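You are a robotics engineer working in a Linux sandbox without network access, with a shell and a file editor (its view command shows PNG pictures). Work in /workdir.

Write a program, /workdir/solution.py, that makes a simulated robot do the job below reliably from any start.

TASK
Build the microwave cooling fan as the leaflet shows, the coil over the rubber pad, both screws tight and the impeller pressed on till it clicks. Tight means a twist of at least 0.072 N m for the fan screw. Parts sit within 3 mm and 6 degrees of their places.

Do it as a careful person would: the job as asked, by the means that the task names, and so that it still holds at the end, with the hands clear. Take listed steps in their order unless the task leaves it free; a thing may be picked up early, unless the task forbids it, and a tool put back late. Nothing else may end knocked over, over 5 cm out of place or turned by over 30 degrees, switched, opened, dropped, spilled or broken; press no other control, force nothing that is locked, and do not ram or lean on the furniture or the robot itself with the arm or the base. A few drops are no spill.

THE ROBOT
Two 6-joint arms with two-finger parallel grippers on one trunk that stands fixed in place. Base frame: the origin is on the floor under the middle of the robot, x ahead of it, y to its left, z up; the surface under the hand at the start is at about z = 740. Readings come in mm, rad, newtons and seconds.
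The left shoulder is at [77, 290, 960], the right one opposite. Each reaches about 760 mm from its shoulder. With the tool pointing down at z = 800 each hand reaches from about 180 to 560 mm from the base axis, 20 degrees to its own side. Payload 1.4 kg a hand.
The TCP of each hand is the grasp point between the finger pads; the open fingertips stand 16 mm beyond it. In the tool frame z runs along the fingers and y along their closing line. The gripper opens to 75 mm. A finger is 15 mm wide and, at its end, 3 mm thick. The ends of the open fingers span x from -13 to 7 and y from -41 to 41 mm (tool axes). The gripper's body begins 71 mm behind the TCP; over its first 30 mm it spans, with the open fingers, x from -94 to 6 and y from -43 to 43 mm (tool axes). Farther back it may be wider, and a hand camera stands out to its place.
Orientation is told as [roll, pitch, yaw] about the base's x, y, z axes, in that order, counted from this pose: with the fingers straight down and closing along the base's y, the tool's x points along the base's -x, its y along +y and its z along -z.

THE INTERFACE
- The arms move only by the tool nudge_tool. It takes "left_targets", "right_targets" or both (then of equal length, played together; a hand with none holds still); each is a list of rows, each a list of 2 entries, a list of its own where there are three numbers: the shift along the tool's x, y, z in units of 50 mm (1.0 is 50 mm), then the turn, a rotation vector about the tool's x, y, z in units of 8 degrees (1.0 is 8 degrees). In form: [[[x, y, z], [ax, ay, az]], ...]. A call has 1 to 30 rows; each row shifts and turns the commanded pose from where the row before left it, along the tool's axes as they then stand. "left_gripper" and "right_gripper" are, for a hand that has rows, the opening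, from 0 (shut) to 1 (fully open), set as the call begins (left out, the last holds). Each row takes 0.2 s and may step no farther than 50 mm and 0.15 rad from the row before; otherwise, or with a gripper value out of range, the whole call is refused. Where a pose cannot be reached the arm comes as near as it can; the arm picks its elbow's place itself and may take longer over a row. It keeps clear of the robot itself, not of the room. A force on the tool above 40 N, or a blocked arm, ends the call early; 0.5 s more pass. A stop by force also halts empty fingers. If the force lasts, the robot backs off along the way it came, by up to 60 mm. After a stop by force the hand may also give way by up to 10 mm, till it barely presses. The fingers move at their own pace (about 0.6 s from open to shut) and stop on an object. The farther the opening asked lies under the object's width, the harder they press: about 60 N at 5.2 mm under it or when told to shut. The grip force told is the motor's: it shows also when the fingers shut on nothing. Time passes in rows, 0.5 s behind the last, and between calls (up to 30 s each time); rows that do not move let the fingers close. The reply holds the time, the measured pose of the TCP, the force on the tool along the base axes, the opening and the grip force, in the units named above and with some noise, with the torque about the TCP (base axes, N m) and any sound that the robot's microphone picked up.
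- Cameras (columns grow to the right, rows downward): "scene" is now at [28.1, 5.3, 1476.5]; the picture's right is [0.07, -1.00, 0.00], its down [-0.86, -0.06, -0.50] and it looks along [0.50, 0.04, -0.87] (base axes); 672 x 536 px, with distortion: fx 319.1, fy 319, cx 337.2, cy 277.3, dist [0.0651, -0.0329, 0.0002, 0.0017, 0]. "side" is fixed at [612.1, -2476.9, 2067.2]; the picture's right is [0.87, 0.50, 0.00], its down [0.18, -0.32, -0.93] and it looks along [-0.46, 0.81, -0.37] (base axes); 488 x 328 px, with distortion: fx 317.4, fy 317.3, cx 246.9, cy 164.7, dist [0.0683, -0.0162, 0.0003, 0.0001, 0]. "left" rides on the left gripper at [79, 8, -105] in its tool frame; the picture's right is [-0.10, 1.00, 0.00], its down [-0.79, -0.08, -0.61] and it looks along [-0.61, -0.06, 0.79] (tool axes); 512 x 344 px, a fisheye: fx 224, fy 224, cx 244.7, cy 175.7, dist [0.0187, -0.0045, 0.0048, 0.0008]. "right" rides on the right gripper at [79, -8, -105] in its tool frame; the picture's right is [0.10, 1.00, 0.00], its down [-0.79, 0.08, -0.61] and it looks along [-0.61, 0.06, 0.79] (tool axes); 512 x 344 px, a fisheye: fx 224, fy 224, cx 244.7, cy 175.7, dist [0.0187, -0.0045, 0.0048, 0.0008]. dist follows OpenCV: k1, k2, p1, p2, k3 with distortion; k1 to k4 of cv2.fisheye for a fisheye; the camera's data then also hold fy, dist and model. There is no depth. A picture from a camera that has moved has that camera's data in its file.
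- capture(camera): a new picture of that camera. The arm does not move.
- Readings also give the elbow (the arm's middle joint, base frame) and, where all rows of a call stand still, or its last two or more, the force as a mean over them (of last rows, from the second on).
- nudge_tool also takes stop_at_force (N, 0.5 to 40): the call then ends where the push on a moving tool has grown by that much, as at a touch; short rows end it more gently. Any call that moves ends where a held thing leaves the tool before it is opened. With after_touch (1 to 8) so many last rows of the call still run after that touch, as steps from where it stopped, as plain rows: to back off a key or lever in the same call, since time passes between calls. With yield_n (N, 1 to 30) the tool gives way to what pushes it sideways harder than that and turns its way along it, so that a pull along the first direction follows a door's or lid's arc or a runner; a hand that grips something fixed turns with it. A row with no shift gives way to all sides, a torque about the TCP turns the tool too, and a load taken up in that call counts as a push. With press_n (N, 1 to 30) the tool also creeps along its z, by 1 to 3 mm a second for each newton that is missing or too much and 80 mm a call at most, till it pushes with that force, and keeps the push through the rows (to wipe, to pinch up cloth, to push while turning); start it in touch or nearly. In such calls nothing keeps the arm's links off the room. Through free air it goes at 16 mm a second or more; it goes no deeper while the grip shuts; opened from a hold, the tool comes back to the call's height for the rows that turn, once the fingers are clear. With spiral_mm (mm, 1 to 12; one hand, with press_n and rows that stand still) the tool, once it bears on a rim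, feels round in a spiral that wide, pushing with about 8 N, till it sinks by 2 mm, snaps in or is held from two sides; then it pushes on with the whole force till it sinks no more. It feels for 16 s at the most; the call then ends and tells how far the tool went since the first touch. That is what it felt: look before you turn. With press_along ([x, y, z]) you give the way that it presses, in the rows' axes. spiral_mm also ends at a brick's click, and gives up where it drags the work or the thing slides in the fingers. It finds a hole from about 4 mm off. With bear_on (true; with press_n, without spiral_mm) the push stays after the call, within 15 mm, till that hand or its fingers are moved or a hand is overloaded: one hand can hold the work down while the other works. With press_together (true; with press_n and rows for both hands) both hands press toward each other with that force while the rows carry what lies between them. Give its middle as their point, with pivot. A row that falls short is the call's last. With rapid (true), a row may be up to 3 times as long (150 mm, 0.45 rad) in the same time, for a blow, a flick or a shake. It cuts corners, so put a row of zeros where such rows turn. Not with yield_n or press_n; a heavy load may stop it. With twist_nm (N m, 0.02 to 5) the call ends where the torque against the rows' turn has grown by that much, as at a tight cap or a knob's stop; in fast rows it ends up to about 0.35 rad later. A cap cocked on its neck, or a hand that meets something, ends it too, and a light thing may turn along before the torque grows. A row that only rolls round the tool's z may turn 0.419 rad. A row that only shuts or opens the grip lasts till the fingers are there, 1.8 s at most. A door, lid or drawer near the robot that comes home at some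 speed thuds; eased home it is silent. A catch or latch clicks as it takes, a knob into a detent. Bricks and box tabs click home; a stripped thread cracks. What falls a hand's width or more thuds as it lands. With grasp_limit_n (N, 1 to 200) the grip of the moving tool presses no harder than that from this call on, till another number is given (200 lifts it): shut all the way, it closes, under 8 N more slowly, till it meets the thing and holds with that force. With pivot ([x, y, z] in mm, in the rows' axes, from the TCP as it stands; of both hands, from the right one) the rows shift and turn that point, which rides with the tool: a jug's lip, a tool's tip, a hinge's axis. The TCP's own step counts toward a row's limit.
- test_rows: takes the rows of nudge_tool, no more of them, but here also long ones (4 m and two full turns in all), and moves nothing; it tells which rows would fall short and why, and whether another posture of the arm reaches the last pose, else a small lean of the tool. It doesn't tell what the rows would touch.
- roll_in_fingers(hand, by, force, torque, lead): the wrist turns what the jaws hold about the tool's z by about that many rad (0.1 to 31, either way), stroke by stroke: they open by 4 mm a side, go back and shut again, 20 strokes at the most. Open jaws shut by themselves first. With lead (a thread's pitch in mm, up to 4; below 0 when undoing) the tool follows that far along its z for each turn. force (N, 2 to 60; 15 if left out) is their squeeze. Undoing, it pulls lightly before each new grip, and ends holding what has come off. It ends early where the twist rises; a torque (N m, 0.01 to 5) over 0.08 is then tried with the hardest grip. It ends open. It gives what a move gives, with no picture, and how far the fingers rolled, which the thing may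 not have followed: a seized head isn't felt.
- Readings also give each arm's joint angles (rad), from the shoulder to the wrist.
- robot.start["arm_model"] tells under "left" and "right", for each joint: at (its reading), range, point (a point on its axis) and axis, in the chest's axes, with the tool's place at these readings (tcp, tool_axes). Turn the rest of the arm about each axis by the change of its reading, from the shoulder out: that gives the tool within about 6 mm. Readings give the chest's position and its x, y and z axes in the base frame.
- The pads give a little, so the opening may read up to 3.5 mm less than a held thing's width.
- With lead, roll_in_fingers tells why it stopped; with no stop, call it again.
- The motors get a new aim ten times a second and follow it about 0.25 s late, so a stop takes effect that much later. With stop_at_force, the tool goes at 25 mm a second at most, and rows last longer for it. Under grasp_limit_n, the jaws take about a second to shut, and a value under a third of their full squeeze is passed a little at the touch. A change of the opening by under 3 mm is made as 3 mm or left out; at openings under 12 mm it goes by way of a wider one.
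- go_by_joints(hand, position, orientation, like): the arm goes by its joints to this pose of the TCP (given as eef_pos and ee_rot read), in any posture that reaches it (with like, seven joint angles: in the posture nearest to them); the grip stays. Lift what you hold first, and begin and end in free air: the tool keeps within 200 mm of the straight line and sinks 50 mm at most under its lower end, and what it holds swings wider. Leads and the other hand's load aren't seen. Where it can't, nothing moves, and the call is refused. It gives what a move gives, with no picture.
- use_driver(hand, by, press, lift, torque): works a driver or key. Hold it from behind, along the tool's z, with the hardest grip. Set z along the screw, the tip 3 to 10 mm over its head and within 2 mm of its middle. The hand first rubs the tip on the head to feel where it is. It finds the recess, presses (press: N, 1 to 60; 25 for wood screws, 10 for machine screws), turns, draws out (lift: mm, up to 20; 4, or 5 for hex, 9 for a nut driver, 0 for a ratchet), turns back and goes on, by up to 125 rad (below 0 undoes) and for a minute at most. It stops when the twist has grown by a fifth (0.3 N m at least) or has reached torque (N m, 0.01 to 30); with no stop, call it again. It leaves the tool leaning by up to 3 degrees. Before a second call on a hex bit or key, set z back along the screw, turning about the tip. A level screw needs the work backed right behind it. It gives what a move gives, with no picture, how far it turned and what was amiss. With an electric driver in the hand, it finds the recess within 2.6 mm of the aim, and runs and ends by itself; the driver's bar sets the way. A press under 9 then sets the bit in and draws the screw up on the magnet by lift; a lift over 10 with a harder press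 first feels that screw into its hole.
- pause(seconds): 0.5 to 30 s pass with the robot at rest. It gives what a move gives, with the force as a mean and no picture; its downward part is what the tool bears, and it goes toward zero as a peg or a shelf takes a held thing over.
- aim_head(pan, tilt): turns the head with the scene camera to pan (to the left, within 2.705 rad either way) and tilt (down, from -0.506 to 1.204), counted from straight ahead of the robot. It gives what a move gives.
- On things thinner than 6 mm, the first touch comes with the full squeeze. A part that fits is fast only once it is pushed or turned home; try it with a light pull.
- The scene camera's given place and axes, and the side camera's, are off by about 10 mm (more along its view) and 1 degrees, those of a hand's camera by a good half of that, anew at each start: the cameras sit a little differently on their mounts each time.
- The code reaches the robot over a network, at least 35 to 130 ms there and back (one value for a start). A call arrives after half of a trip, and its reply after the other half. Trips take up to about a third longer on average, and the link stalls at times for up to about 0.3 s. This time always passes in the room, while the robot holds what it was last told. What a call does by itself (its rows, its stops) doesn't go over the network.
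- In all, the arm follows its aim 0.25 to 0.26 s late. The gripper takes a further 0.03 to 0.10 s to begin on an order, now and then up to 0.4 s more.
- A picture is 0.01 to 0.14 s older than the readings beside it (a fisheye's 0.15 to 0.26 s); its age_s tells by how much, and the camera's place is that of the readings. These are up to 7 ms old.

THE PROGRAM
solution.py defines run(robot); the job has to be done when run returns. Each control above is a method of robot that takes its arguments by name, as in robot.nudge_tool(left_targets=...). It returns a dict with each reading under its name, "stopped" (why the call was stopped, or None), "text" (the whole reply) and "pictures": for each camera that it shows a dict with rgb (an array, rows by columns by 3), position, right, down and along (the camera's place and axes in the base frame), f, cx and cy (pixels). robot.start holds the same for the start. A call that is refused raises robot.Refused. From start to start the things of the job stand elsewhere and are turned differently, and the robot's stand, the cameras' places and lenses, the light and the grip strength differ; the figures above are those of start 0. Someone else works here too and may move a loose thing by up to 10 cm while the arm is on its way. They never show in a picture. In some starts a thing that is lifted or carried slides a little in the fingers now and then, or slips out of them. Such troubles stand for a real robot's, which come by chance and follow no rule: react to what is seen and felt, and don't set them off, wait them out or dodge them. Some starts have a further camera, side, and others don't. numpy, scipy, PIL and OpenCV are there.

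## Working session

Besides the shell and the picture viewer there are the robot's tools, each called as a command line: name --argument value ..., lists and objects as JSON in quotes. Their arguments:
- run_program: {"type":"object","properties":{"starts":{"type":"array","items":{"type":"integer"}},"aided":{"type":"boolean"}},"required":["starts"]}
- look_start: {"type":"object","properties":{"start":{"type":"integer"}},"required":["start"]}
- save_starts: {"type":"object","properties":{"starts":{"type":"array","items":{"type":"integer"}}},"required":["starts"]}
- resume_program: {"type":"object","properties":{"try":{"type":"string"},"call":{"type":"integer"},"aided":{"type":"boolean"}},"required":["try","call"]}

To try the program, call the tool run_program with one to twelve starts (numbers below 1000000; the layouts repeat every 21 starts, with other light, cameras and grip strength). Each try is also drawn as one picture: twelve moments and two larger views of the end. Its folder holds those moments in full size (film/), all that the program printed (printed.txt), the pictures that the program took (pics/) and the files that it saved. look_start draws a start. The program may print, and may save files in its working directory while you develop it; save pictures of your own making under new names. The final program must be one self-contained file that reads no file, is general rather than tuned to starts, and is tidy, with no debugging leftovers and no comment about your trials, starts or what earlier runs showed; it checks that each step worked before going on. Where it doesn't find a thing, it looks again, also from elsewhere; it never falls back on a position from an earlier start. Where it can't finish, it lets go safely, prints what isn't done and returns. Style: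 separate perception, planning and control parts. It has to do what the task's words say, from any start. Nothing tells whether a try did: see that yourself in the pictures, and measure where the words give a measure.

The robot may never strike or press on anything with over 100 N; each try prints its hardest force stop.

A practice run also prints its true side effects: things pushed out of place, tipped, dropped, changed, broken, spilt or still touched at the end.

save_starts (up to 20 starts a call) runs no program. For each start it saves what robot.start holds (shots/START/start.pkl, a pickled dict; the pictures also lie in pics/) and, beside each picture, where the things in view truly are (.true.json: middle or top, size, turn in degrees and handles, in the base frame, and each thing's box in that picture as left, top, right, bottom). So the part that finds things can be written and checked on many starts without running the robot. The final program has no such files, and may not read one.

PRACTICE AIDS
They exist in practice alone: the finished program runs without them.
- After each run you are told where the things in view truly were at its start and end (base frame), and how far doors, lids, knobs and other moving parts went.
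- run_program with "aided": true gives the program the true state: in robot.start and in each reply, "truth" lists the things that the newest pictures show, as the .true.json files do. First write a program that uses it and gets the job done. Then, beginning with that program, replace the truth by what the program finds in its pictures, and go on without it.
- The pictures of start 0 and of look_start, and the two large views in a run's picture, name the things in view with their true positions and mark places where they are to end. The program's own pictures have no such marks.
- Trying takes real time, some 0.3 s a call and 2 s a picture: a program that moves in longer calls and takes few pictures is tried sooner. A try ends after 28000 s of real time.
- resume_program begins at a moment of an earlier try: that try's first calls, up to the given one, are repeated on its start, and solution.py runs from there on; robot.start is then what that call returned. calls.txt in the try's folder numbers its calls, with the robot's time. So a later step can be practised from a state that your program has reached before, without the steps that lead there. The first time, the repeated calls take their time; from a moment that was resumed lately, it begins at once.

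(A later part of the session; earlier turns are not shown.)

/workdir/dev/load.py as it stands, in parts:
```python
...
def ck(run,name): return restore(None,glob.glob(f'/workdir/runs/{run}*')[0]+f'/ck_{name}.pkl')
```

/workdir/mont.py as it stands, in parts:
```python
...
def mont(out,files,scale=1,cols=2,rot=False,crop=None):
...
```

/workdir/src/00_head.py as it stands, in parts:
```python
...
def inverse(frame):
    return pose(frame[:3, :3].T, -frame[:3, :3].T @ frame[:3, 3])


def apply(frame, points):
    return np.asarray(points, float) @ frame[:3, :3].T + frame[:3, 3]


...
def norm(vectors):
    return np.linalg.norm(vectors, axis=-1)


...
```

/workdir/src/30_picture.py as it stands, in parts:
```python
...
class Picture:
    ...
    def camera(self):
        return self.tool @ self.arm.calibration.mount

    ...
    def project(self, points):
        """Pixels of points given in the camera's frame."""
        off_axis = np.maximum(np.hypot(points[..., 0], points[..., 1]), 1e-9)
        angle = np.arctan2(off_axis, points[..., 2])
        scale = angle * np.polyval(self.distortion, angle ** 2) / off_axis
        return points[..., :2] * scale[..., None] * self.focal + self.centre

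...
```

```bash
cd /workdir && cat src/40_calib.py src/60_arm.py dev/rec.py dev/load.py
```

```text
# ======================================================================
# Perception: calibration
# ======================================================================

class Calibration:
    """Where the hand and its camera truly are for given readings."""

    OFFSET, FLEX, HAND, ROOT = slice(0, 6), slice(6, 12), slice(12, 18), slice(18, 21)
    USUAL = np.r_[np.zeros(6), 0, 0.0006, 0.001, 0.012, 0.016, 0, np.zeros(9)]
    SPREAD = np.r_[0.02, 0.02, 0.02, 0.03, 0.03, 0.06, 1e-6, 4e-4, 4e-4, 0.004, 0.004, 1e-6,
                   0.6, 0.6, 0.6, 0.004, 0.004, 0.004, 1.0, 1.0, 2.0]
    JOINT_NOISE = 0.0013

    def __init__(self, kinematics, mount):
        self.kinematics, self.mount = kinematics, mount
        self.values = self.USUAL.copy()

    def tool(self, q, values=None, torques=None):
        v = self.values if values is None else values
        torques = self.kinematics.gravity_torques(q) if torques is None else torques
        flange = self.kinematics.forward(q + v[self.OFFSET] + v[self.FLEX] * torques)
        return shift(*v[self.ROOT]) @ flange @ from_twist(v[self.HAND])

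    def joints(self, tools):
        """The readings that bring the hand to these poses, and their margins from the limits."""
        v = self.values
        q, _ = self.kinematics.solve(shift(*-v[self.ROOT]) @ tools @ inverse(from_twist(v[self.HAND])))
        read = q - v[self.OFFSET] - v[self.FLEX] * self.kinematics.gravity_torques(q)
        return read, self.kinematics.margin(read)

    def find_mount(self, pictures):
        """Places the camera on the hand by the outlines of the fingers."""
        sights = [Sight(p, Hand.shape(round(p.opening, 1)), self.mount) for p in pictures]
        steps = lattice(1.5, 16, 13, 20)
        best = steps[sum(scan(s, np.eye(4), steps) for s in sights).argmax()]
        fit = fit_pose(sights, shift(*best), [6, 6, 6, 0.006, 0.006, 0.006], expected=np.eye(4))
        if fit.quality < 0.5:
            raise Failed("the hand's camera does not show the fingers clearly")
        self.mount = inverse(fit.frame) @ self.mount


def calibrate(sightings, landmark):
    """Fits the arms' errors, and a landmark's place on the table, to sightings of that landmark.

    A sighting is a picture, the landmark's pose in the camera's frame and that pose's covariance.
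    """
    groups = {}
    for sighting in sightings:
        groups.setdefault(sighting[0].arm.calibration, []).append(sighting)
    size = len(Calibration.USUAL)

    def misfit_of(calibration, group):
        joints = np.array([picture.joints for picture, _, _ in group])
        torques = calibration.kinematics.gravity_torques(joints)
        seen = calibration.mount @ np.array([frame for _, frame, _ in group])
        jacobians = calibration.kinematics.jacobian(joints, landmark[:3, 3])
        local = np.kron(np.eye(2), landmark[:3, :3].T) @ jacobians * Calibration.JOINT_NOISE
        noise = np.array([c for _, _, c in group]) + local @ local.swapaxes(1, 2) + np.diag([0.04] * 3 + [1e-6] * 3)
        whiten = np.linalg.inv(np.linalg.cholesky(noise))

        def misfit(scaled, place):
            tools = calibration.tool(joints, Calibration.USUAL + scaled * Calibration.SPREAD, torques)
            error = inverse(place) @ tools @ seen
            return (whiten @ np.c_[error[:, :3, 3], rotation_vector(error[:, :3, :3])][..., None]).ravel()
        return misfit

    misfits = [misfit_of(*item) for item in groups.items()]

    def place_of(x):
        return planar(*landmark[:2, 3] + x[:2], heading(landmark) + x[2] / 100)

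    def residuals(x):
        errors = np.concatenate([f(scaled, place_of(x)) for f, scaled in zip(misfits, x[3:].reshape(-1, size))])
        return np.r_[errors / (1 + (errors / 3) ** 2) ** 0.25, x[3:]]

    start = np.r_[0, 0, 0, np.concatenate([(c.values - c.USUAL) / c.SPREAD for c in groups])]
    solution = least_squares(residuals, start, method="lm", max_nfev=12 * len(start), xtol=1e-4)
    for calibration, scaled in zip(groups, solution.x[3:].reshape(-1, size)):
        calibration.values = Calibration.USUAL + scaled * Calibration.SPREAD
    return place_of(solution.x), np.sqrt(np.mean(solution.fun[:6 * len(sightings)] ** 2))


# ======================================================================
# Control: the arm
# ======================================================================

class Slack:
    """Learns how far each joint's command has to lead the joint: friction, sag and the load's weight."""

    STIFFNESS = np.array([80.0, 80.0, 80.0, 10.0, 10.0, 10.0])
    NOISE = np.array([2.5, 4.0, 5.0, 4.0, 2.0, 2.0]) * 1e-3

    def __init__(self, kinematics):
        self.kinematics = kinematics
        self.state = np.r_[0, -4, -2, 0, 0, 0, 10, 27, 18, 22, 20, 19, 0] * 1e-3
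        self.covariance = np.diag(np.r_[1.5, 4, 4, 3, 2, 2, 1.5, 3, 3, 3, 2, 2, 0] ** 2 * 1e-6)

    def _terms(self, q, sense):
        weight = 9.81e-3 * self.kinematics.jacobian(q)[2] / self.STIFFNESS
        friction = np.ones(6)
        friction[1] += 0.06 * (self.kinematics.gravity_torques(q)[1] - 8)
        return np.c_[np.eye(6), np.diag(sense * friction), weight]

    def lead(self, q, sense=0.0):
        return self._terms(q, sense) @ self.state

    def learn(self, q, sense, lead):
        terms = self._terms(q, sense)[sense != 0]
        if len(terms):
            self.covariance[:6, :6] += np.diag((0.15 * self.NOISE) ** 2)
            spread = terms @ self.covariance @ terms.T + np.diag(self.NOISE[sense != 0] ** 2)
            bound = 2.5 * np.sqrt(np.diag(spread))
            gain = self.covariance @ terms.T @ np.linalg.inv(spread)
            self.state = self.state + gain @ np.clip(lead[sense != 0] - terms @ self.state, -bound, bound)
            self.covariance = self.covariance - gain @ terms @ self.covariance

    def carry(self, mass):
        self.state[12] = mass
        self.covariance[12] = self.covariance[:, 12] = 0
        self.covariance[12, 12] = (0.3 * mass) ** 2


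class Arm:
    """Moves one hand along paths of true poses."""

    ROW_MM, ROW_RAD, MOST_ROWS = 50.0, np.radians(8), 30
    LONGEST_MM, LONGEST_RAD = 48.0, 0.145
    SMALLEST_MOVE = 0.002
    LASH = np.array([1.5, 0.01, 0.01, 0.5, 0.8, 0.7]) * 1e-3
    WIND_UP = np.array([0.15, 0.05, 0.06, 0.06, 0.08, 0.07])

    def __init__(self, robot, side):
        self.robot, self.side = robot, side
        self.kinematics = Kinematics(side, robot.start)
        self.slack = Slack(self.kinematics)
        self.aim = self._pose_in(robot.start)
        self.motors, self.sense = self.kinematics.solve(self.aim)[0], np.zeros(6)
        self._read(robot.start)
        view = robot.start["pictures"][side]
        axes = Rotation.from_matrix(np.array([view["right"], view["down"], view["along"]]).T).as_matrix()
        self.calibration = Calibration(self.kinematics, inverse(self.aim) @ pose(axes, view["position"]))

    @property
    def tool(self):
        return self.calibration.tool(self.joints)

    def _pose_in(self, reply):
        axes = Rotation.from_euler("xyz", reply[self.side + "_ee_rot"]).as_matrix()
        return pose(axes, reply[self.side + "_eef_pos"]) @ TOOL_DOWN

    def _read(self, reply):
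        self.reply = reply
        self.opening = reply[self.side + "_gripper_width"]
        self.squeeze = reply[self.side + "_gripper_force"]
        angles = self.kinematics.own_angles(np.array(reply[self.side + "_joint angles"])[Kinematics.REAL_JOINTS])
        motors = self.kinematics.refine(angles, self._pose_in(reply))
        self.sense = np.clip(self.sense + (motors - self.motors) / self.LASH, -1, 1)
        self.motors = motors
        strain = np.clip(self.kinematics.solve(self.aim)[0] - motors, -0.08, 0.08)
        self.joints = motors - self.LASH * self.sense - self.WIND_UP * strain

    def photograph(self):
        return Picture(self.robot.capture(camera=self.side)["pictures"][self.side], self)

    def rows(self, aims):
        rows = []
        for aim in aims:
            twist = to_twist(inverse(self.aim) @ aim)
            count = int(max(norm(twist[:3]) / self.LONGEST_MM, norm(twist[3:]) / self.LONGEST_RAD)) + 1
            for stop in [blend(self.aim, aim, (i + 1) / count) for i in range(count)]:
                twist = to_twist(inverse(self.aim) @ stop)
                rows.append([(twist[:3] / self.ROW_MM).tolist(), (twist[3:] / self.ROW_RAD).tolist()])
                self.aim = stop
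        return rows

    def command(self, joint_rows, opening=None, **options):
        """Sends joint commands, one for each row."""
        rows = self.rows(self.kinematics.forward(np.array(joint_rows)))
        if opening is not None:
            options[self.side + "_gripper"] = float(np.clip(opening / Hand.FULL_OPENING, 0, 1))
        for first in range(0, len(rows), self.MOST_ROWS):
            reply = self.robot.nudge_tool(**{self.side + "_targets": rows[first:first + self.MOST_ROWS]}, **options)
            self._read(reply)
            if reply["stopped"] or "out of reach" in reply["text"]:
                raise Failed(f"the {self.side} arm was stopped: {reply['stopped'] or 'out of reach'}")

    def resynchronise(self):
        """Gives an absolute command, so that the commanded pose is known. The hand must be in free air."""
        self.aim = self.kinematics.forward(self.joints)
        angles = Rotation.from_matrix((self.aim @ TOOL_DOWN)[:3, :3]).as_euler("xyz")
        self._read(self.robot.go_by_joints(hand=self.side, position=self.aim[:3, 3].tolist(), orientation=angles.tolist()))

    def track(self, path, opening=None, free=True, relax=True):
        """Follows joint positions, one for each row, leading each joint by its friction."""
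        reached, sense, travelled = self.joints, np.zeros(6), np.zeros(6)
        commands = []
        for q in path:
            way = np.where(np.abs(q - reached) > self.SMALLEST_MOVE, np.sign(q - reached), sense)
            step = np.where(way * (q - reached) > 0, q - reached, 0)
            reached, travelled, sense = reached + step, np.where(way == sense, travelled, 0) + step, way
            commands.append(reached + self.slack.lead(q, sense))
        first = np.sign(np.round((commands[0] - self.joints - self.slack.lead(self.joints)) / 0.01))
        take_up = self.joints + self.slack.lead(self.joints, 0.7 * first)
        rest = reached + self.slack.lead(reached, sense * (0.0 if relax else 1.0))
        self.command([take_up, *commands, commands[-1], rest], opening)
        if free:
            self.slack.learn(reached, sense * (np.abs(travelled) > 0.012), commands[-1] - self.joints)
        self.error = self.joints - path[-1]

    def grip(self, opening, rows=3, **options):
        self.command([self.kinematics.solve(self.aim)[0]] * rows, opening, **options)

    def glide(self, goal, speed=150.0, **options):
        """Moves the hand along a straight line."""
        start = self.tool
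        twist = to_twist(inverse(start) @ goal)
        poses = [blend(start, goal, share) for share in eased(max(norm(twist[:3]), 300 * norm(twist[3:])) / speed)]
        path, margins = self.calibration.joints(np.array(poses))
        if margins.min() < 0.03:
            raise Failed(f"the {self.side} arm cannot reach along that line")
        self.track(path, **options)

    def swing(self, goal, **options):
        """Moves the hand by its joints."""
        start, (end, margin) = self.joints, self.calibration.joints(goal)
        if margin < 0.03:
            raise Failed(f"the {self.side} arm cannot reach that pose")
        sweep = [to_twist(inverse(a) @ b) for a, b in itertools.pairwise(self.kinematics.forward(np.linspace(start, end, 6)))]
        seconds = sum(max(norm(t[:3]) / 200, norm(t[3:]) / 0.6) for t in sweep)
        self.track(start + eased(seconds)[:, None] * (end - start), **options)


def eased(seconds):
    """Shares of a way, one for each row, that start gently and end more gently still."""
    count = int(np.ceil(seconds / 0.2))
    ramp = [0.1, 0.3, 0.6][:count + 1]
    speeds = np.r_[ramp[1:], np.ones(max(0, count - 2)), ramp[::-1]]
    return np.cumsum(speeds) / speeds.sum()


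import pickle as _pickle
np.set_printoptions(precision=2,suppress=True,linewidth=170)
class Recorder:
    def __init__(s,robot): s._r=robot; s.start=robot.start; s.Refused=robot.Refused; s.log=[]; s.truth=robot.start.get('truth')
    def __getattr__(s,name):
        def call(**k):
            r=getattr(s._r,name)(**k); s.log.append((name,k,r))
            if r.get('truth'): s.truth=r['truth']
            return r
        return call
    def save(s): _pickle.dump((s.start,s.log),open('log.pkl','wb'))
def true_things(truth,name):
    truth=truth['things'] if isinstance(truth,dict) else truth
    return [planar(*t['centre'][:2],np.radians(t['yaw'])) for t in truth if t['name']==name]
_out=[]
def say(*a):
    if not _out: _out.append(open('say.txt','w'))
    print(*a,file=_out[0],flush=True)
def locate(pic,shape,guess,wide):
    s=Sight(pic,shape,pic.camera,[(Hand.shape(round(pic.opening)),pic.tool)])
    if wide:
        steps=lattice(2.,40,40,0); best=(0,None)
        for yaw in np.arange(-.15,.16,.05):
            for dz in(-10,0,10):
                f=moved(guess,(0,0,dz))@turn(2,yaw); sc=scan(s,f,steps,1.8)
                if sc.max()>best[0]: best=(sc.max(),moved(f,steps[sc.argmax()]))
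        guess=best[1]
    return fit_pose([s],guess,[15,15,15,.08,.08,.08],(8,6,4,3,2,2,1.5,1.5))
def view_pose(arm,target,rng):
    for _ in range(3000):
        a=np.arctan2(*(target[:2]-arm.kinematics.root[:2])[::-1]); M=tool_pose([0,0,0],a+rng.uniform(-1.3,1.3),rng.uniform(-.6,.35))@turn(0,rng.uniform(-.3,.3))
        ray=unit(np.array([rng.uniform(-.35,.0),rng.uniform(-.25,.25),1])); eye=np.array([79,0,-105.])
        M=moved(M,target-M[:3,:3]@(eye+ray*rng.uniform(240,330)))
        if arm.calibration.joints(M)[1]>.15 and apply(M,Hand.cloud(75))[:,2].min()>855 and apply(M,Hand.cloud(75))[:,0].max()<600 and M[1,3]*(1 if arm.side=='left' else -1)>-130: return M
def park(a): a.swing(tool_pose([250,400*(1 if a.side=='left' else -1),930]))
def dev_setup(robot,n=7):
    rng=np.random.default_rng(1); arms={h:Arm(robot,h) for h in SIDES}; B=true_things(robot.truth,'fan base')[0]; shape=base_shape(); S=[]
    for h,a in arms.items():
        a.resynchronise(); park(a); p1=a.photograph(); a.grip(35); p2=a.photograph(); a.calibration.find_mount([p1,p2])
    for h,a in arms.items():
        for i in range(n):
            a.swing(view_pose(a,B[:3,3]+[0,0,20],rng),opening=75); p=a.photograph(); f=locate(p,shape,B,i<3)
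            say(h,'q %.2f n %d'%(f.quality,f.count),to_twist(inverse(B)@f.frame)*[1,1,1,1e3,1e3,1e3])
            if f.quality>.55 and f.count>60: S.append((p,inverse(p.camera)@f.frame,f.covariance)); B,rms=calibrate(S,B)
        say('rms',rms); park(a)
    return arms,B
class _P(_pickle.Pickler):
    def persistent_id(s,o):
        if isinstance(o,Recorder): return 'robot'
        if isinstance(o,type) and globals().get(o.__name__) is o and o.__module__==Recorder.__module__: return o.__name__
        if 'PARTS' in globals() and isinstance(o,Part): return 'part:'+o.name
    def reducer_override(s,o):
        if type(o).__module__==Recorder.__module__ and not isinstance(o,type) and hasattr(o,'__dict__') and not callable(o):
            return _copyreg._reconstructor,(type(o),object,None),{k:v for k,v in vars(o).items() if k not in('smooth','colours','hand_mask')}
        return NotImplemented
import copyreg as _copyreg
def checkpoint(robot,name,state):
    _P(open(f'ck_{name}.pkl','wb')).dump(state); say('CHECKPOINT',name,'call',len(robot.log))
def restore(robot,path):
    class U(_pickle.Unpickler):
        def persistent_load(s,i): return robot if i=='robot' else PARTS[i[5:]] if i.startswith('part:') else globals()[i]
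    return U(open(path,'rb')).load()
import runpy,sys
exec(open('/workdir/solution.py').read())
if 'Recorder' not in globals(): exec(open('/workdir/dev/rec.py').read())
exec(open('/workdir/dev/tools.py').read())
def runlog(run): return pickle.load(open(glob.glob(f'/workdir/runs/{run}*')[0]+'/log.pkl','rb'))
def ck(run,name): return restore(None,glob.glob(f'/workdir/runs/{run}*')[0]+f'/ck_{name}.pkl')
```

```bash
cd /workdir; cat dev/dims1.py dev/tools.py dev/e4.py; cat mont.py; ls v | head -80; ls runs
```

```text
exec(open('dev/load.py').read())
o=ck('011','pics')
def ring(d,_): return Shape(1.5).cylinder(0,0,(0,d['h']),d['r'],d['hole'])
def rr(s,X,Y,r,z):
    s.rectangle((-X,X),(-Y,Y),z,r)
    for k,(a,b) in enumerate(((1,1),(-1,1),(-1,-1),(1,-1))): s.circle(a*(X-r),b*(Y-r),z,r,(k*np.pi/2,(k+1)*np.pi/2))
def bridge(d,_):
    s=Shape(2).block(list(itertools.product((-d['X']+1.5,d['X']-1.5),(-d['Y'],d['Y']),(0,d['h'])))); rr(s,d['X'],d['Y'],d['c'],0); rr(s,d['X'],d['Y'],d['c'],d['h'])
    for x in(-d['s'],d['s']): s.circle(x,0,d['h'],d['hole'])
    if 'top' in d: s.cylinder(0,0,(d['h'],d['top']),d['boss'],d['bore'])
    else: s.circle(0,0,d['h'],d['boss']).circle(0,0,d['h'],d['bore'])
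    return s
def rotor(d,_):
    s=Shape(2); s.cylinder(0,0,(d['z0'],d['z1']),d['R']).cylinder(0,0,(d['z1'],d['z2']),d['r2']).cylinder(0,0,(d['z2'],d['top']),d['r']).cylinder(0,0,(0,d['z0']),d['r']); return s
def screw(d,_): return Shape(1.2).cylinder(0,0,(0,d['L']),d['r']).cylinder(0,0,(d['L'],d['top']),d['R'])
def stator(d,_):
    s=Shape(2.5).box((-d['X'],d['X']),(d['y0'],d['y1']),(0,d['h']),1.0).circle(0,0,d['h'],d['bore'])
    for g in(-1,1):
        s.circle(g*d['s'],0,d['h'],d['hole']); s.box(sorted((g*d['f1'],g*d['aX'])),(d['y1'],d['ay']),(d['az0'],d['az1'])); s.box(sorted((g*d['f0'],g*d['f1'])),(d['fy0'],d['fy1']),(d['fz0'],d['fz1']))
        s.line((g*d['t'],d['fy0']+6,d['cz']),(g*d['t'],d['fy1']-7,d['cz']))
    s.block(list(itertools.product((-d['f0'],d['f0']),(d['fy0']+2,d['fy1']-2),(-3,d['cz']-.3))))
    return s
spec={'brass spacer':(ring,dict(r=7,h=10,hole=4.6),''),'rubber grommet':(ring,dict(r=9,h=10,hole=4.5),''),'thrust collar':(ring,dict(r=7,h=10,hole=3.3),''),
'flat bearing bridge':(bridge,dict(X=30.5,Y=9,c=5,h=8,s=23,hole=4.5,boss=5.5,bore=3.4),'s'),'blue bearing bridge':(bridge,dict(X=30.5,Y=9,c=5,h=8,s=23,hole=3.1,boss=8,bore=3.4,top=12),'s'),
'fan rotor':(rotor,dict(z0=17,z1=36,z2=42,top=81,R=13.5,r2=6,r=3),''),'fan screw':(screw,dict(L=13,top=17.5,r=2.5,R=4.4),''),
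'fan stator':(stator,dict(X=29.5,y0=-19,y1=18,h=20,bore=15,s=23,hole=4.5,f0=17.5,f1=19.5,aX=29.5,ay=43,az0=2,az1=18,fy0=18,fy1=50,fz0=-5,fz1=25,t=7,cz=23),'s')}
ims=[];D={};ALL=[]
for name,(make,d,fix) in spec.items():
    G=[]
    for n,t,p in o:
        if n!=name: continue
        M=planar(*t['centre'][:2],np.radians(t['yaw'])); cands=[M]; sp=[4,4,1.2,.006,.006,.03 if 'bridge' in n else 1e-4]
        if n=='fan stator': cands=[M@shift(0,-15.5,0)@shift(0,-19,0)@turn(0,.125)@shift(0,19,0)@shift(0,0,z) for z in(-1,0,1)]; sp=[4,4,2,.04,.01,.03]
        if n=='fan screw': cands=[M@turn(2,a)@shift(0,0,3.7)@turn(1,np.radians(79))@shift(0,0,-9) for a in np.arange(0,6.28,.1)]; sp=[1.5,4,4,.1,.02,1e-4]
        S=Sight(p,make(d,0),p.camera,[(Hand.shape(75),p.tool)]); st=lattice(.7,7,7,0); sc=np.array([scan(S,c,st) for c in cands]); i,j=np.unravel_index(sc.argmax(),sc.shape); M=moved(cands[i],st[j])
        G.append(dict(sights=[(p,p.camera,0,S.screens)],frame=M,expected=M,spread=sp,t=t))
    bundle(G,make,d,[k for k in d if k not in fix.split()],5,sig=1.5,reaches=(4,3,2,1.5)); D[name]=d
    0 and print('   ',[(g['frame'][:3,3]-[*g['t']['centre'][:2],740]).round(1).tolist() for g in G], [round(float(lean(g['frame'])),3) for g in G])
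    ALL.append((name,G))
    ims+=[draw([(g['S'][0],g['frame'])],size=420,pad=6) for g in G[:(4 if name=='fan stator' else 2 if name in('fan rotor','fan screw') else 1)]]
mont('v/a.png',ims,1,4); pickle.dump(D,open('dims.pkl','wb'))

obs=[]
for name,G in ALL:
    if name in('fan screw','fan stator'): continue
    for g in G:
        p=g['S'][0].picture; c=apply(g['frame'],[0,0,40 if name=='fan rotor' else 5]); w=np.array([*g['t']['centre'][:2],780 if name=='fan rotor' else 745])
        obs.append((p.arm.side,name,p.joints,apply(inverse(p.camera),c),w,p.arm.calibration))
pickle.dump([o[:5] for o in obs],open('obs.pkl','wb'))
for h in SIDES:
    O=[o for o in obs if o[0]==h]; cal=O[0][5]; print(h,cal.values*1e3)
    for o in O:
        C=cal.tool(o[2]); print('  ',o[1][:12],o[2],'cam',o[3].round(0),'err world',(apply(C@cal.mount,o[3])-o[4]).round(1),'tool',(C[:3,:3].T@(apply(C@cal.mount,o[3])-o[4])).round(1))
import pickle,glob,sys,time
from types import SimpleNamespace as NS
from mont import mont
np.set_printoptions(precision=2,suppress=True,linewidth=170)
def draw(items,scale=4,pad=12,size=None,gamma=.7,flip=True):
    """items: (sight, frame)"""
    pts=[s.edges(M)[1:] for s,M in items]; rgb=items[0][0].picture.rgb
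    A=np.vstack([p for p,_ in pts]+[np.empty((0,2))])
    if not len(A): A=np.array([[0,0],[512,344]])
    lo=np.maximum(A.min(0)-pad,0).astype(int); hi=np.minimum(A.max(0)+pad,[512,344]).astype(int)
    if size: scale=size/(hi-lo).max()
    im=cv2.resize((255*(rgb[lo[1]:hi[1],lo[0]:hi[0],::-1]/255.)**gamma).astype(np.uint8),None,fx=scale,fy=scale,interpolation=cv2.INTER_CUBIC)
    for (px,n),col in zip(pts,[(0,255,0),(255,0,255),(255,255,0),(0,0,255)]*9):
        for p,m in zip((px-lo+.5)*scale-.5,n):
            t=np.array([m[1],-m[0]])*1.5; cv2.line(im,tuple(np.rint((p-t)*8).astype(int)),tuple(np.rint((p+t)*8).astype(int)),col,1,cv2.LINE_AA,3)
    return np.ascontiguousarray(im[::-1,::-1]) if flip else im
def bundle(groups,make,d,keys,iters=4,sig=1.5,reaches=(3,2,1.5)):
    """groups: list of dict(sights=[(picture,camera,arg,screens)],frame,expected,spread); make(d,arg)->Shape"""
    d0=dict(d)
    for it in range(iters):
        H=np.eye(len(keys))/sig**2; b=-np.array([d[k]-d0[k] for k in keys])/sig**2; Q=[]; cache={}
        def shapes(arg):
            if arg not in cache: cache[arg]=[make(d,arg)]+[make({**d,k:d[k]+1e-4},arg) for k in keys]
            return cache[arg]
        for g in groups:
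            S=[Sight(p,shapes(a)[0],c,sc) for p,c,a,sc in g['sights']]; f=fit_pose(S,g['frame'],g['spread'],reaches,g['expected']); g['frame']=M=f.frame; g['fit']=f; g['S']=S; Q.append(f.quality)
            AA=[];BB=[];rr=[];ww=[]
            for s,(p,c,a,sc) in zip(S,g['sights']):
                T=inverse(c)@M; eye=inverse(T)[:3,3]; P,px,n=s.edges(M)
                if not len(P): continue
                allp=s.shape.edges(eye)[0]; idx=norm(allp[None]-P[:,None]).argmin(1)
                A=[]
                for x in shapes(a)[1:]:
                    e=x.edges(eye)[0]; A.append(((p.project(apply(T,e[idx]))-px)*n).sum(1)/1e-4 if len(e)==len(allp) else np.zeros(len(idx)))
                B,r,w=s.linearised(M,2); AA.append(np.array(A).T);BB.append(B);rr.append(r);ww.append(w/(1+(r/.7)**2)*2)
            if not AA: continue
            A,B,r,w=map(np.concatenate,(AA,BB,rr,ww)); Pr=np.diag(1/np.array(g['spread'],float)**2); dr=to_twist(inverse(g['expected'])@M)
            Hb=np.linalg.inv(B.T@(B*w[:,None])+Pr); C=A.T@(B*w[:,None])
            H+=A.T@(A*w[:,None])-C@Hb@C.T; b+=A.T@(w*r)-C@Hb@(B.T@(w*r)-Pr@dr)
        for k,dx in zip(keys,np.linalg.solve(H,b)): d[k]+=dx
    sd=np.sqrt(np.diag(np.linalg.inv(H)))
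    print('quality %.2f'%np.mean(Q),' '.join('%s=%.2f(%.2f)'%(k,d[k],s) for k,s in zip(keys,sd)))
    return d
def run(robot):
    robot=Recorder(robot); rng=np.random.default_rng(2); out=[]
    try:
        arms,B=restore(robot,'/workdir/runs/010_start1/ck_cal.pkl'); truth=_pickle.load(open('/workdir/runs/010_start1/log.pkl','rb'))[0]['truth']
        def clear(M):
            P=apply(M,Hand.cloud(75)); d=min(P[:,2].min()-745,P[:,0].min()-150)
            for t in truth:
                L=apply(inverse(pose(turn(2,np.radians(t['yaw']))[:3,:3],t['centre'])),P); d=min(d,(np.abs(L)-np.array(t['size'])/2).max(1).min())
            return d
        for name in('fan rotor','blue bearing bridge','flat bearing bridge','brass spacer','fan stator','rubber grommet','thrust collar','fan screw','fan impeller'):
            t=[t for t in truth if t['name']==name][0]; c=np.array(t['centre']); h='left' if c[1]>50 else 'right'; a=arms[h]
            if h=='right' and arms['left'].tool[1,3]<380: park(arms['left'])
            done=[]
            for k in range(5 if name in('fan rotor','fan stator','fan screw','fan impeller') else 3):
                best=(-1e9,None)
                for _ in range(500):
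                    b=np.arctan2(*(c[:2]-a.kinematics.root[:2])[::-1]); M=tool_pose([0,0,0],b+rng.uniform(-1.9,1.9),rng.uniform(-.9,.3))
                    ray=unit(np.array([rng.uniform(-.9,.0),rng.uniform(-.2,.2),1])); dist=rng.uniform(90,200); eye=np.array([79,0,-105.]); M=moved(M,c-M[:3,:3]@(eye+ray*dist)); way=M[:3,:3]@ray
                    sc=-dist/150+min([norm(way-w) for w in done]+[1])*1.5
                    if sc>best[0] and a.calibration.joints(M)[1]>.12 and a.calibration.joints(moved(M,(0,0,890-M[2,3])))[1]>.08 and min(clear(moved(M,(0,0,z))) for z in(0,30,60))>12: best=(sc,M,way)
                if best[1] is None: continue
                M=best[1]; done.append(best[2]); up=moved(M,(0,0,890-M[2,3])); a.swing(up); a.glide(M); p=a.photograph(); out.append((name,t,p)); a.glide(up)
    finally:
        robot.save(); checkpoint(robot,'pics',out)
import sys,cv2,numpy as np
# usage: mont.py out scale cols rot files...
def mont(out,files,scale=1,cols=2,rot=False,crop=None):
    ims=[]
    for f in files:
        im=cv2.imread(f) if isinstance(f,str) else f
        if crop: im=im[crop[1]:crop[3],crop[0]:crop[2]]
        if rot: im=im[::-1,::-1]
        im=cv2.resize(im,None,fx=scale,fy=scale,interpolation=cv2.INTER_CUBIC)
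        if isinstance(f,str): cv2.putText(im,f.split('/')[-1],(5,18),0,.6,(0,0,255),2)
        ims.append(im)
    h=max(i.shape[0] for i in ims);w=max(i.shape[1] for i in ims)
    ims=[cv2.copyMakeBorder(i,0,h-i.shape[0],0,w-i.shape[1],0) for i in ims]
    while len(ims)%cols: ims.append(ims[0]*0)
    cv2.imwrite(out,np.vstack([np.hstack(ims[i:i+cols]) for i in range(0,len(ims),cols)]))
if __name__=='__main__': mont(sys.argv[1],sys.argv[5:],float(sys.argv[2]),int(sys.argv[3]),int(sys.argv[4]))
a.png
b.png
lay0.png
lay1.png
m0.png
m12.png
m16.png
m4.png
m8.png
002_start1
004_start0
005_start0
006_start0
006_start1
006_start11
006_start13
007_start0
007_start7
008_start1
008_start11
009_start1
010_start1
011_start1
```

View /workdir/v/lay0.png

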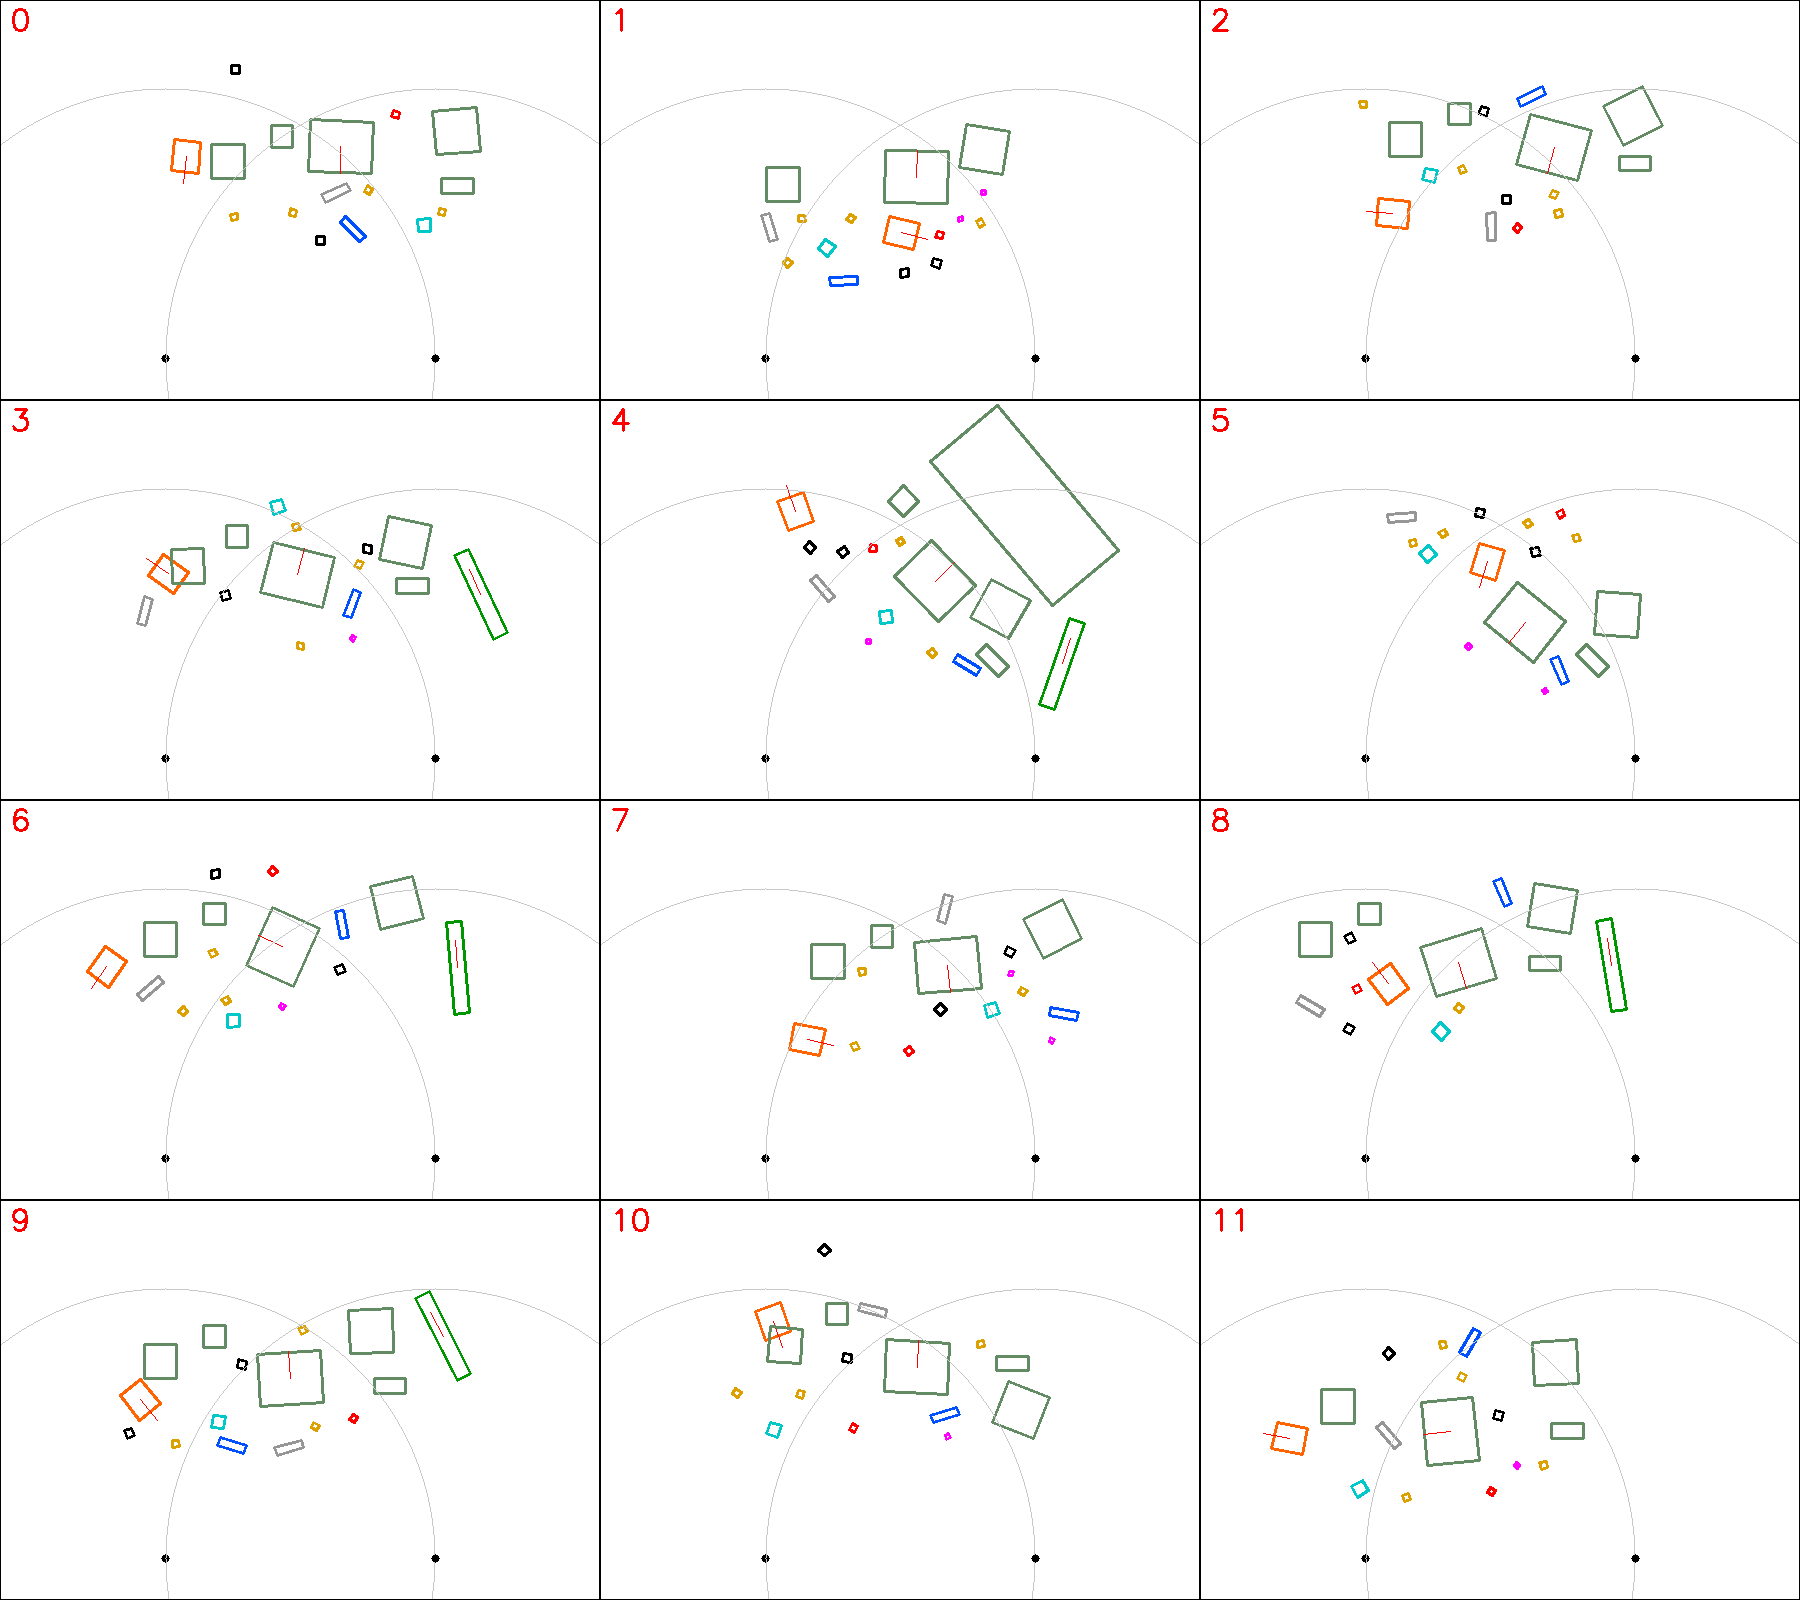

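View /workdir/v/lay1.png

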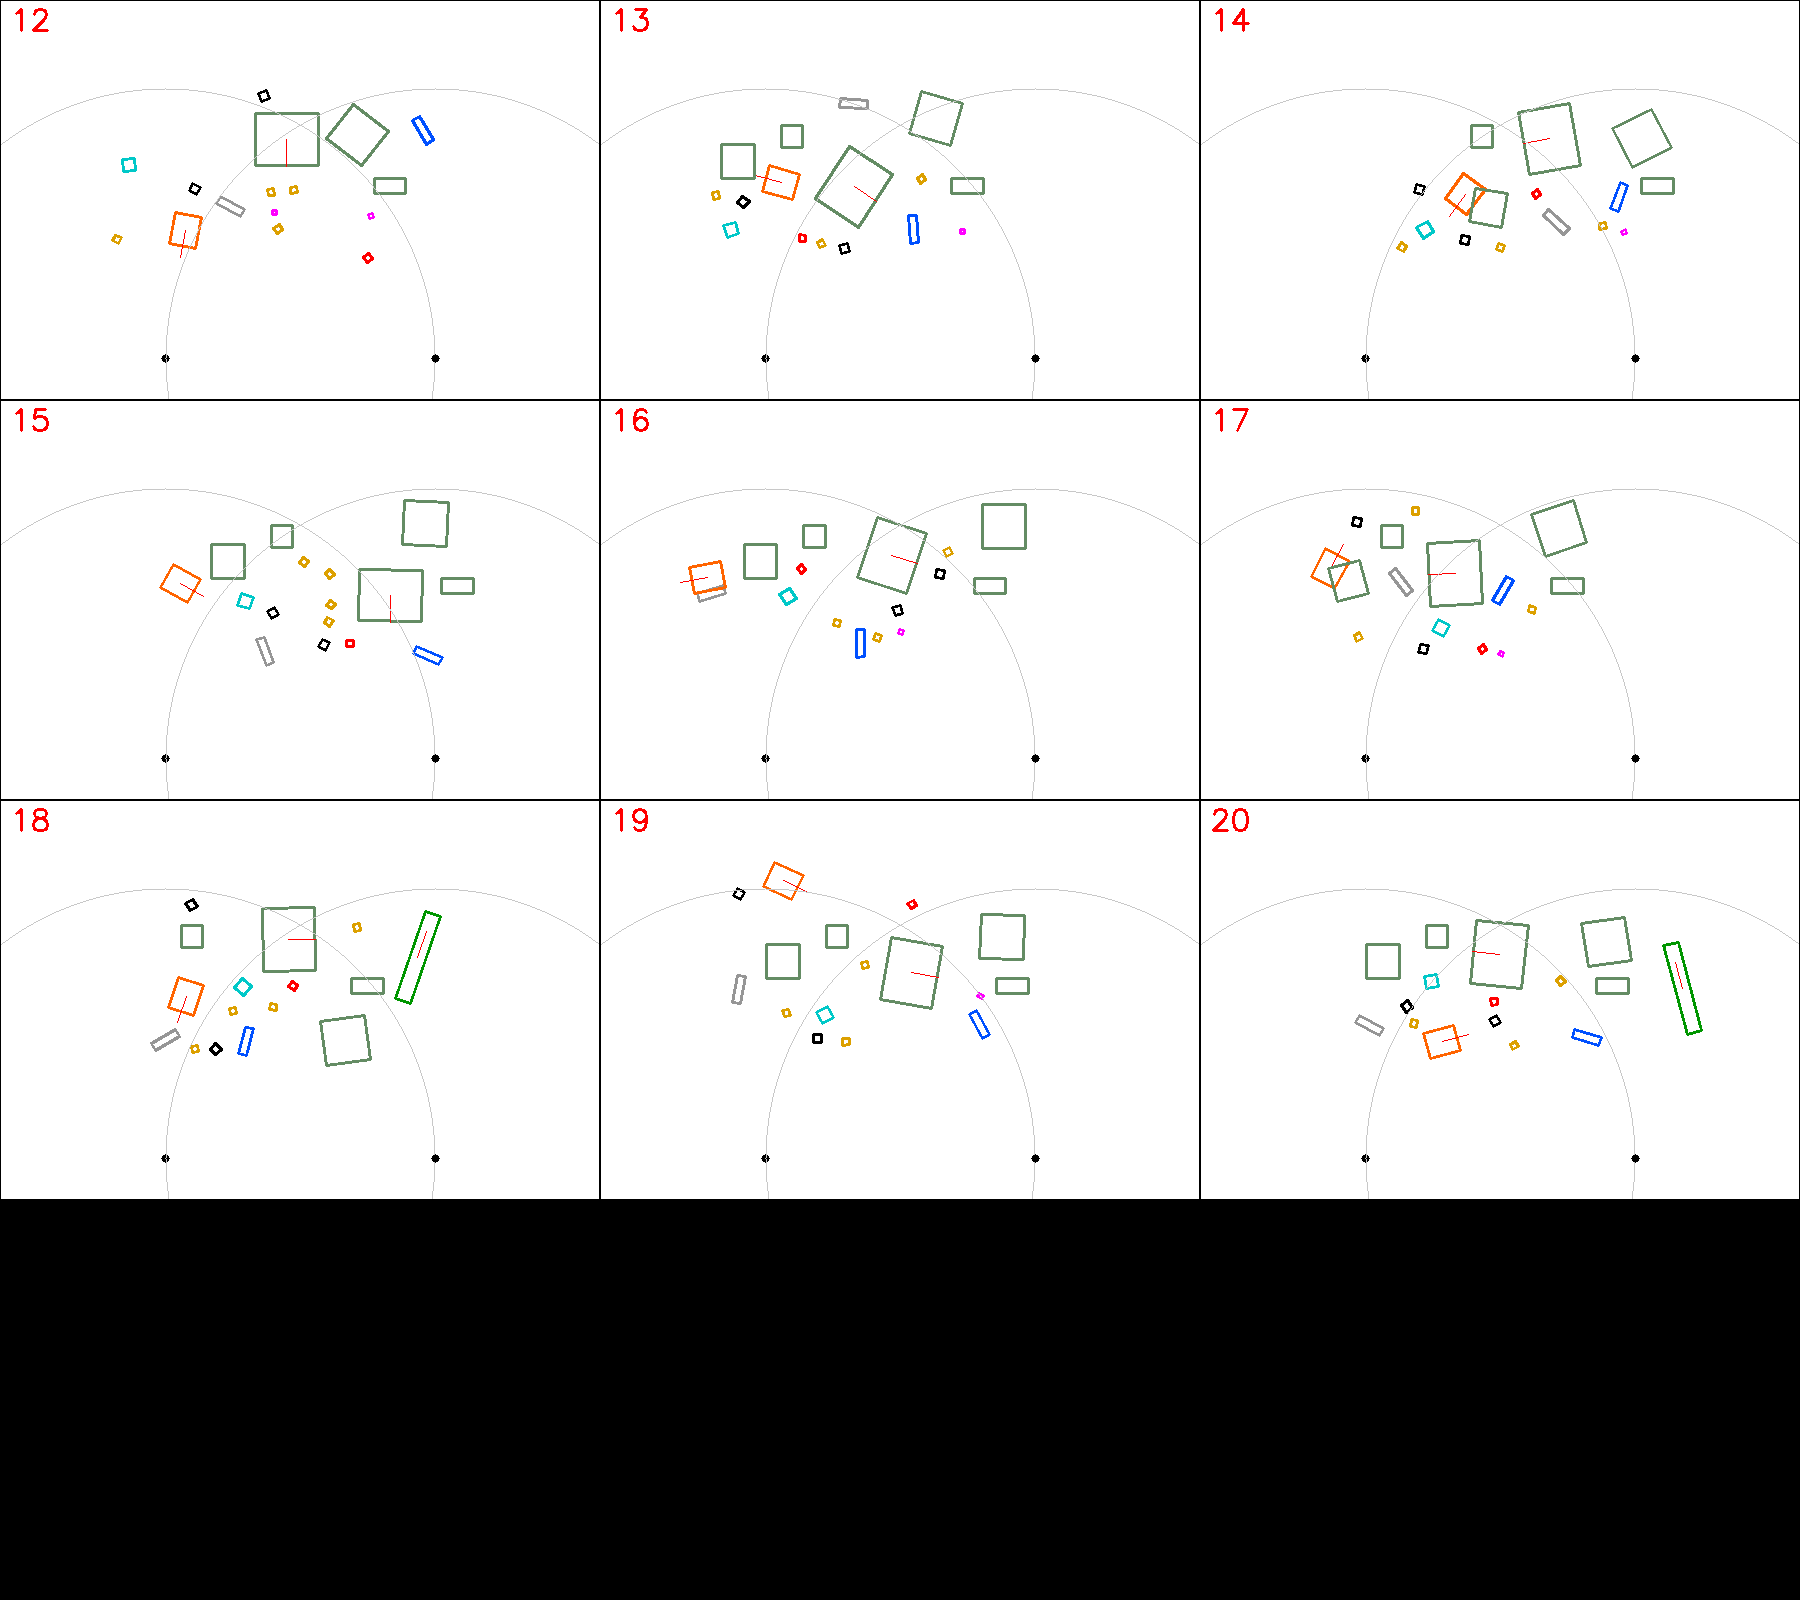

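```bash
cd /workdir && cat > t.py <<'EOF'
exec(open('dev/load.py').read())
o=ck('011','pics')
ims=[]
for n,t,p in o:
    if n in('fan impeller','fan screw','fan rotor'):
        c=p.project(apply(inverse(p.camera),t['centre'])); r=int(max(t['size'])*0.75*224/norm(p.camera[:3,3]-t['centre']))+6
        x,y=np.rint(c).astype(int); im=cv2.copyMakeBorder(p.rgb[...,::-1],200,200,200,200,0)[y+200-r:y+200+r,x+200-r:x+200+r]
        ims.append(cv2.resize(im[::-1,::-1],(330,330),interpolation=cv2.INTER_CUBIC))
mont('v/a.png',ims,1,5)
EOF
python t.py
```

```text
(no output)
```

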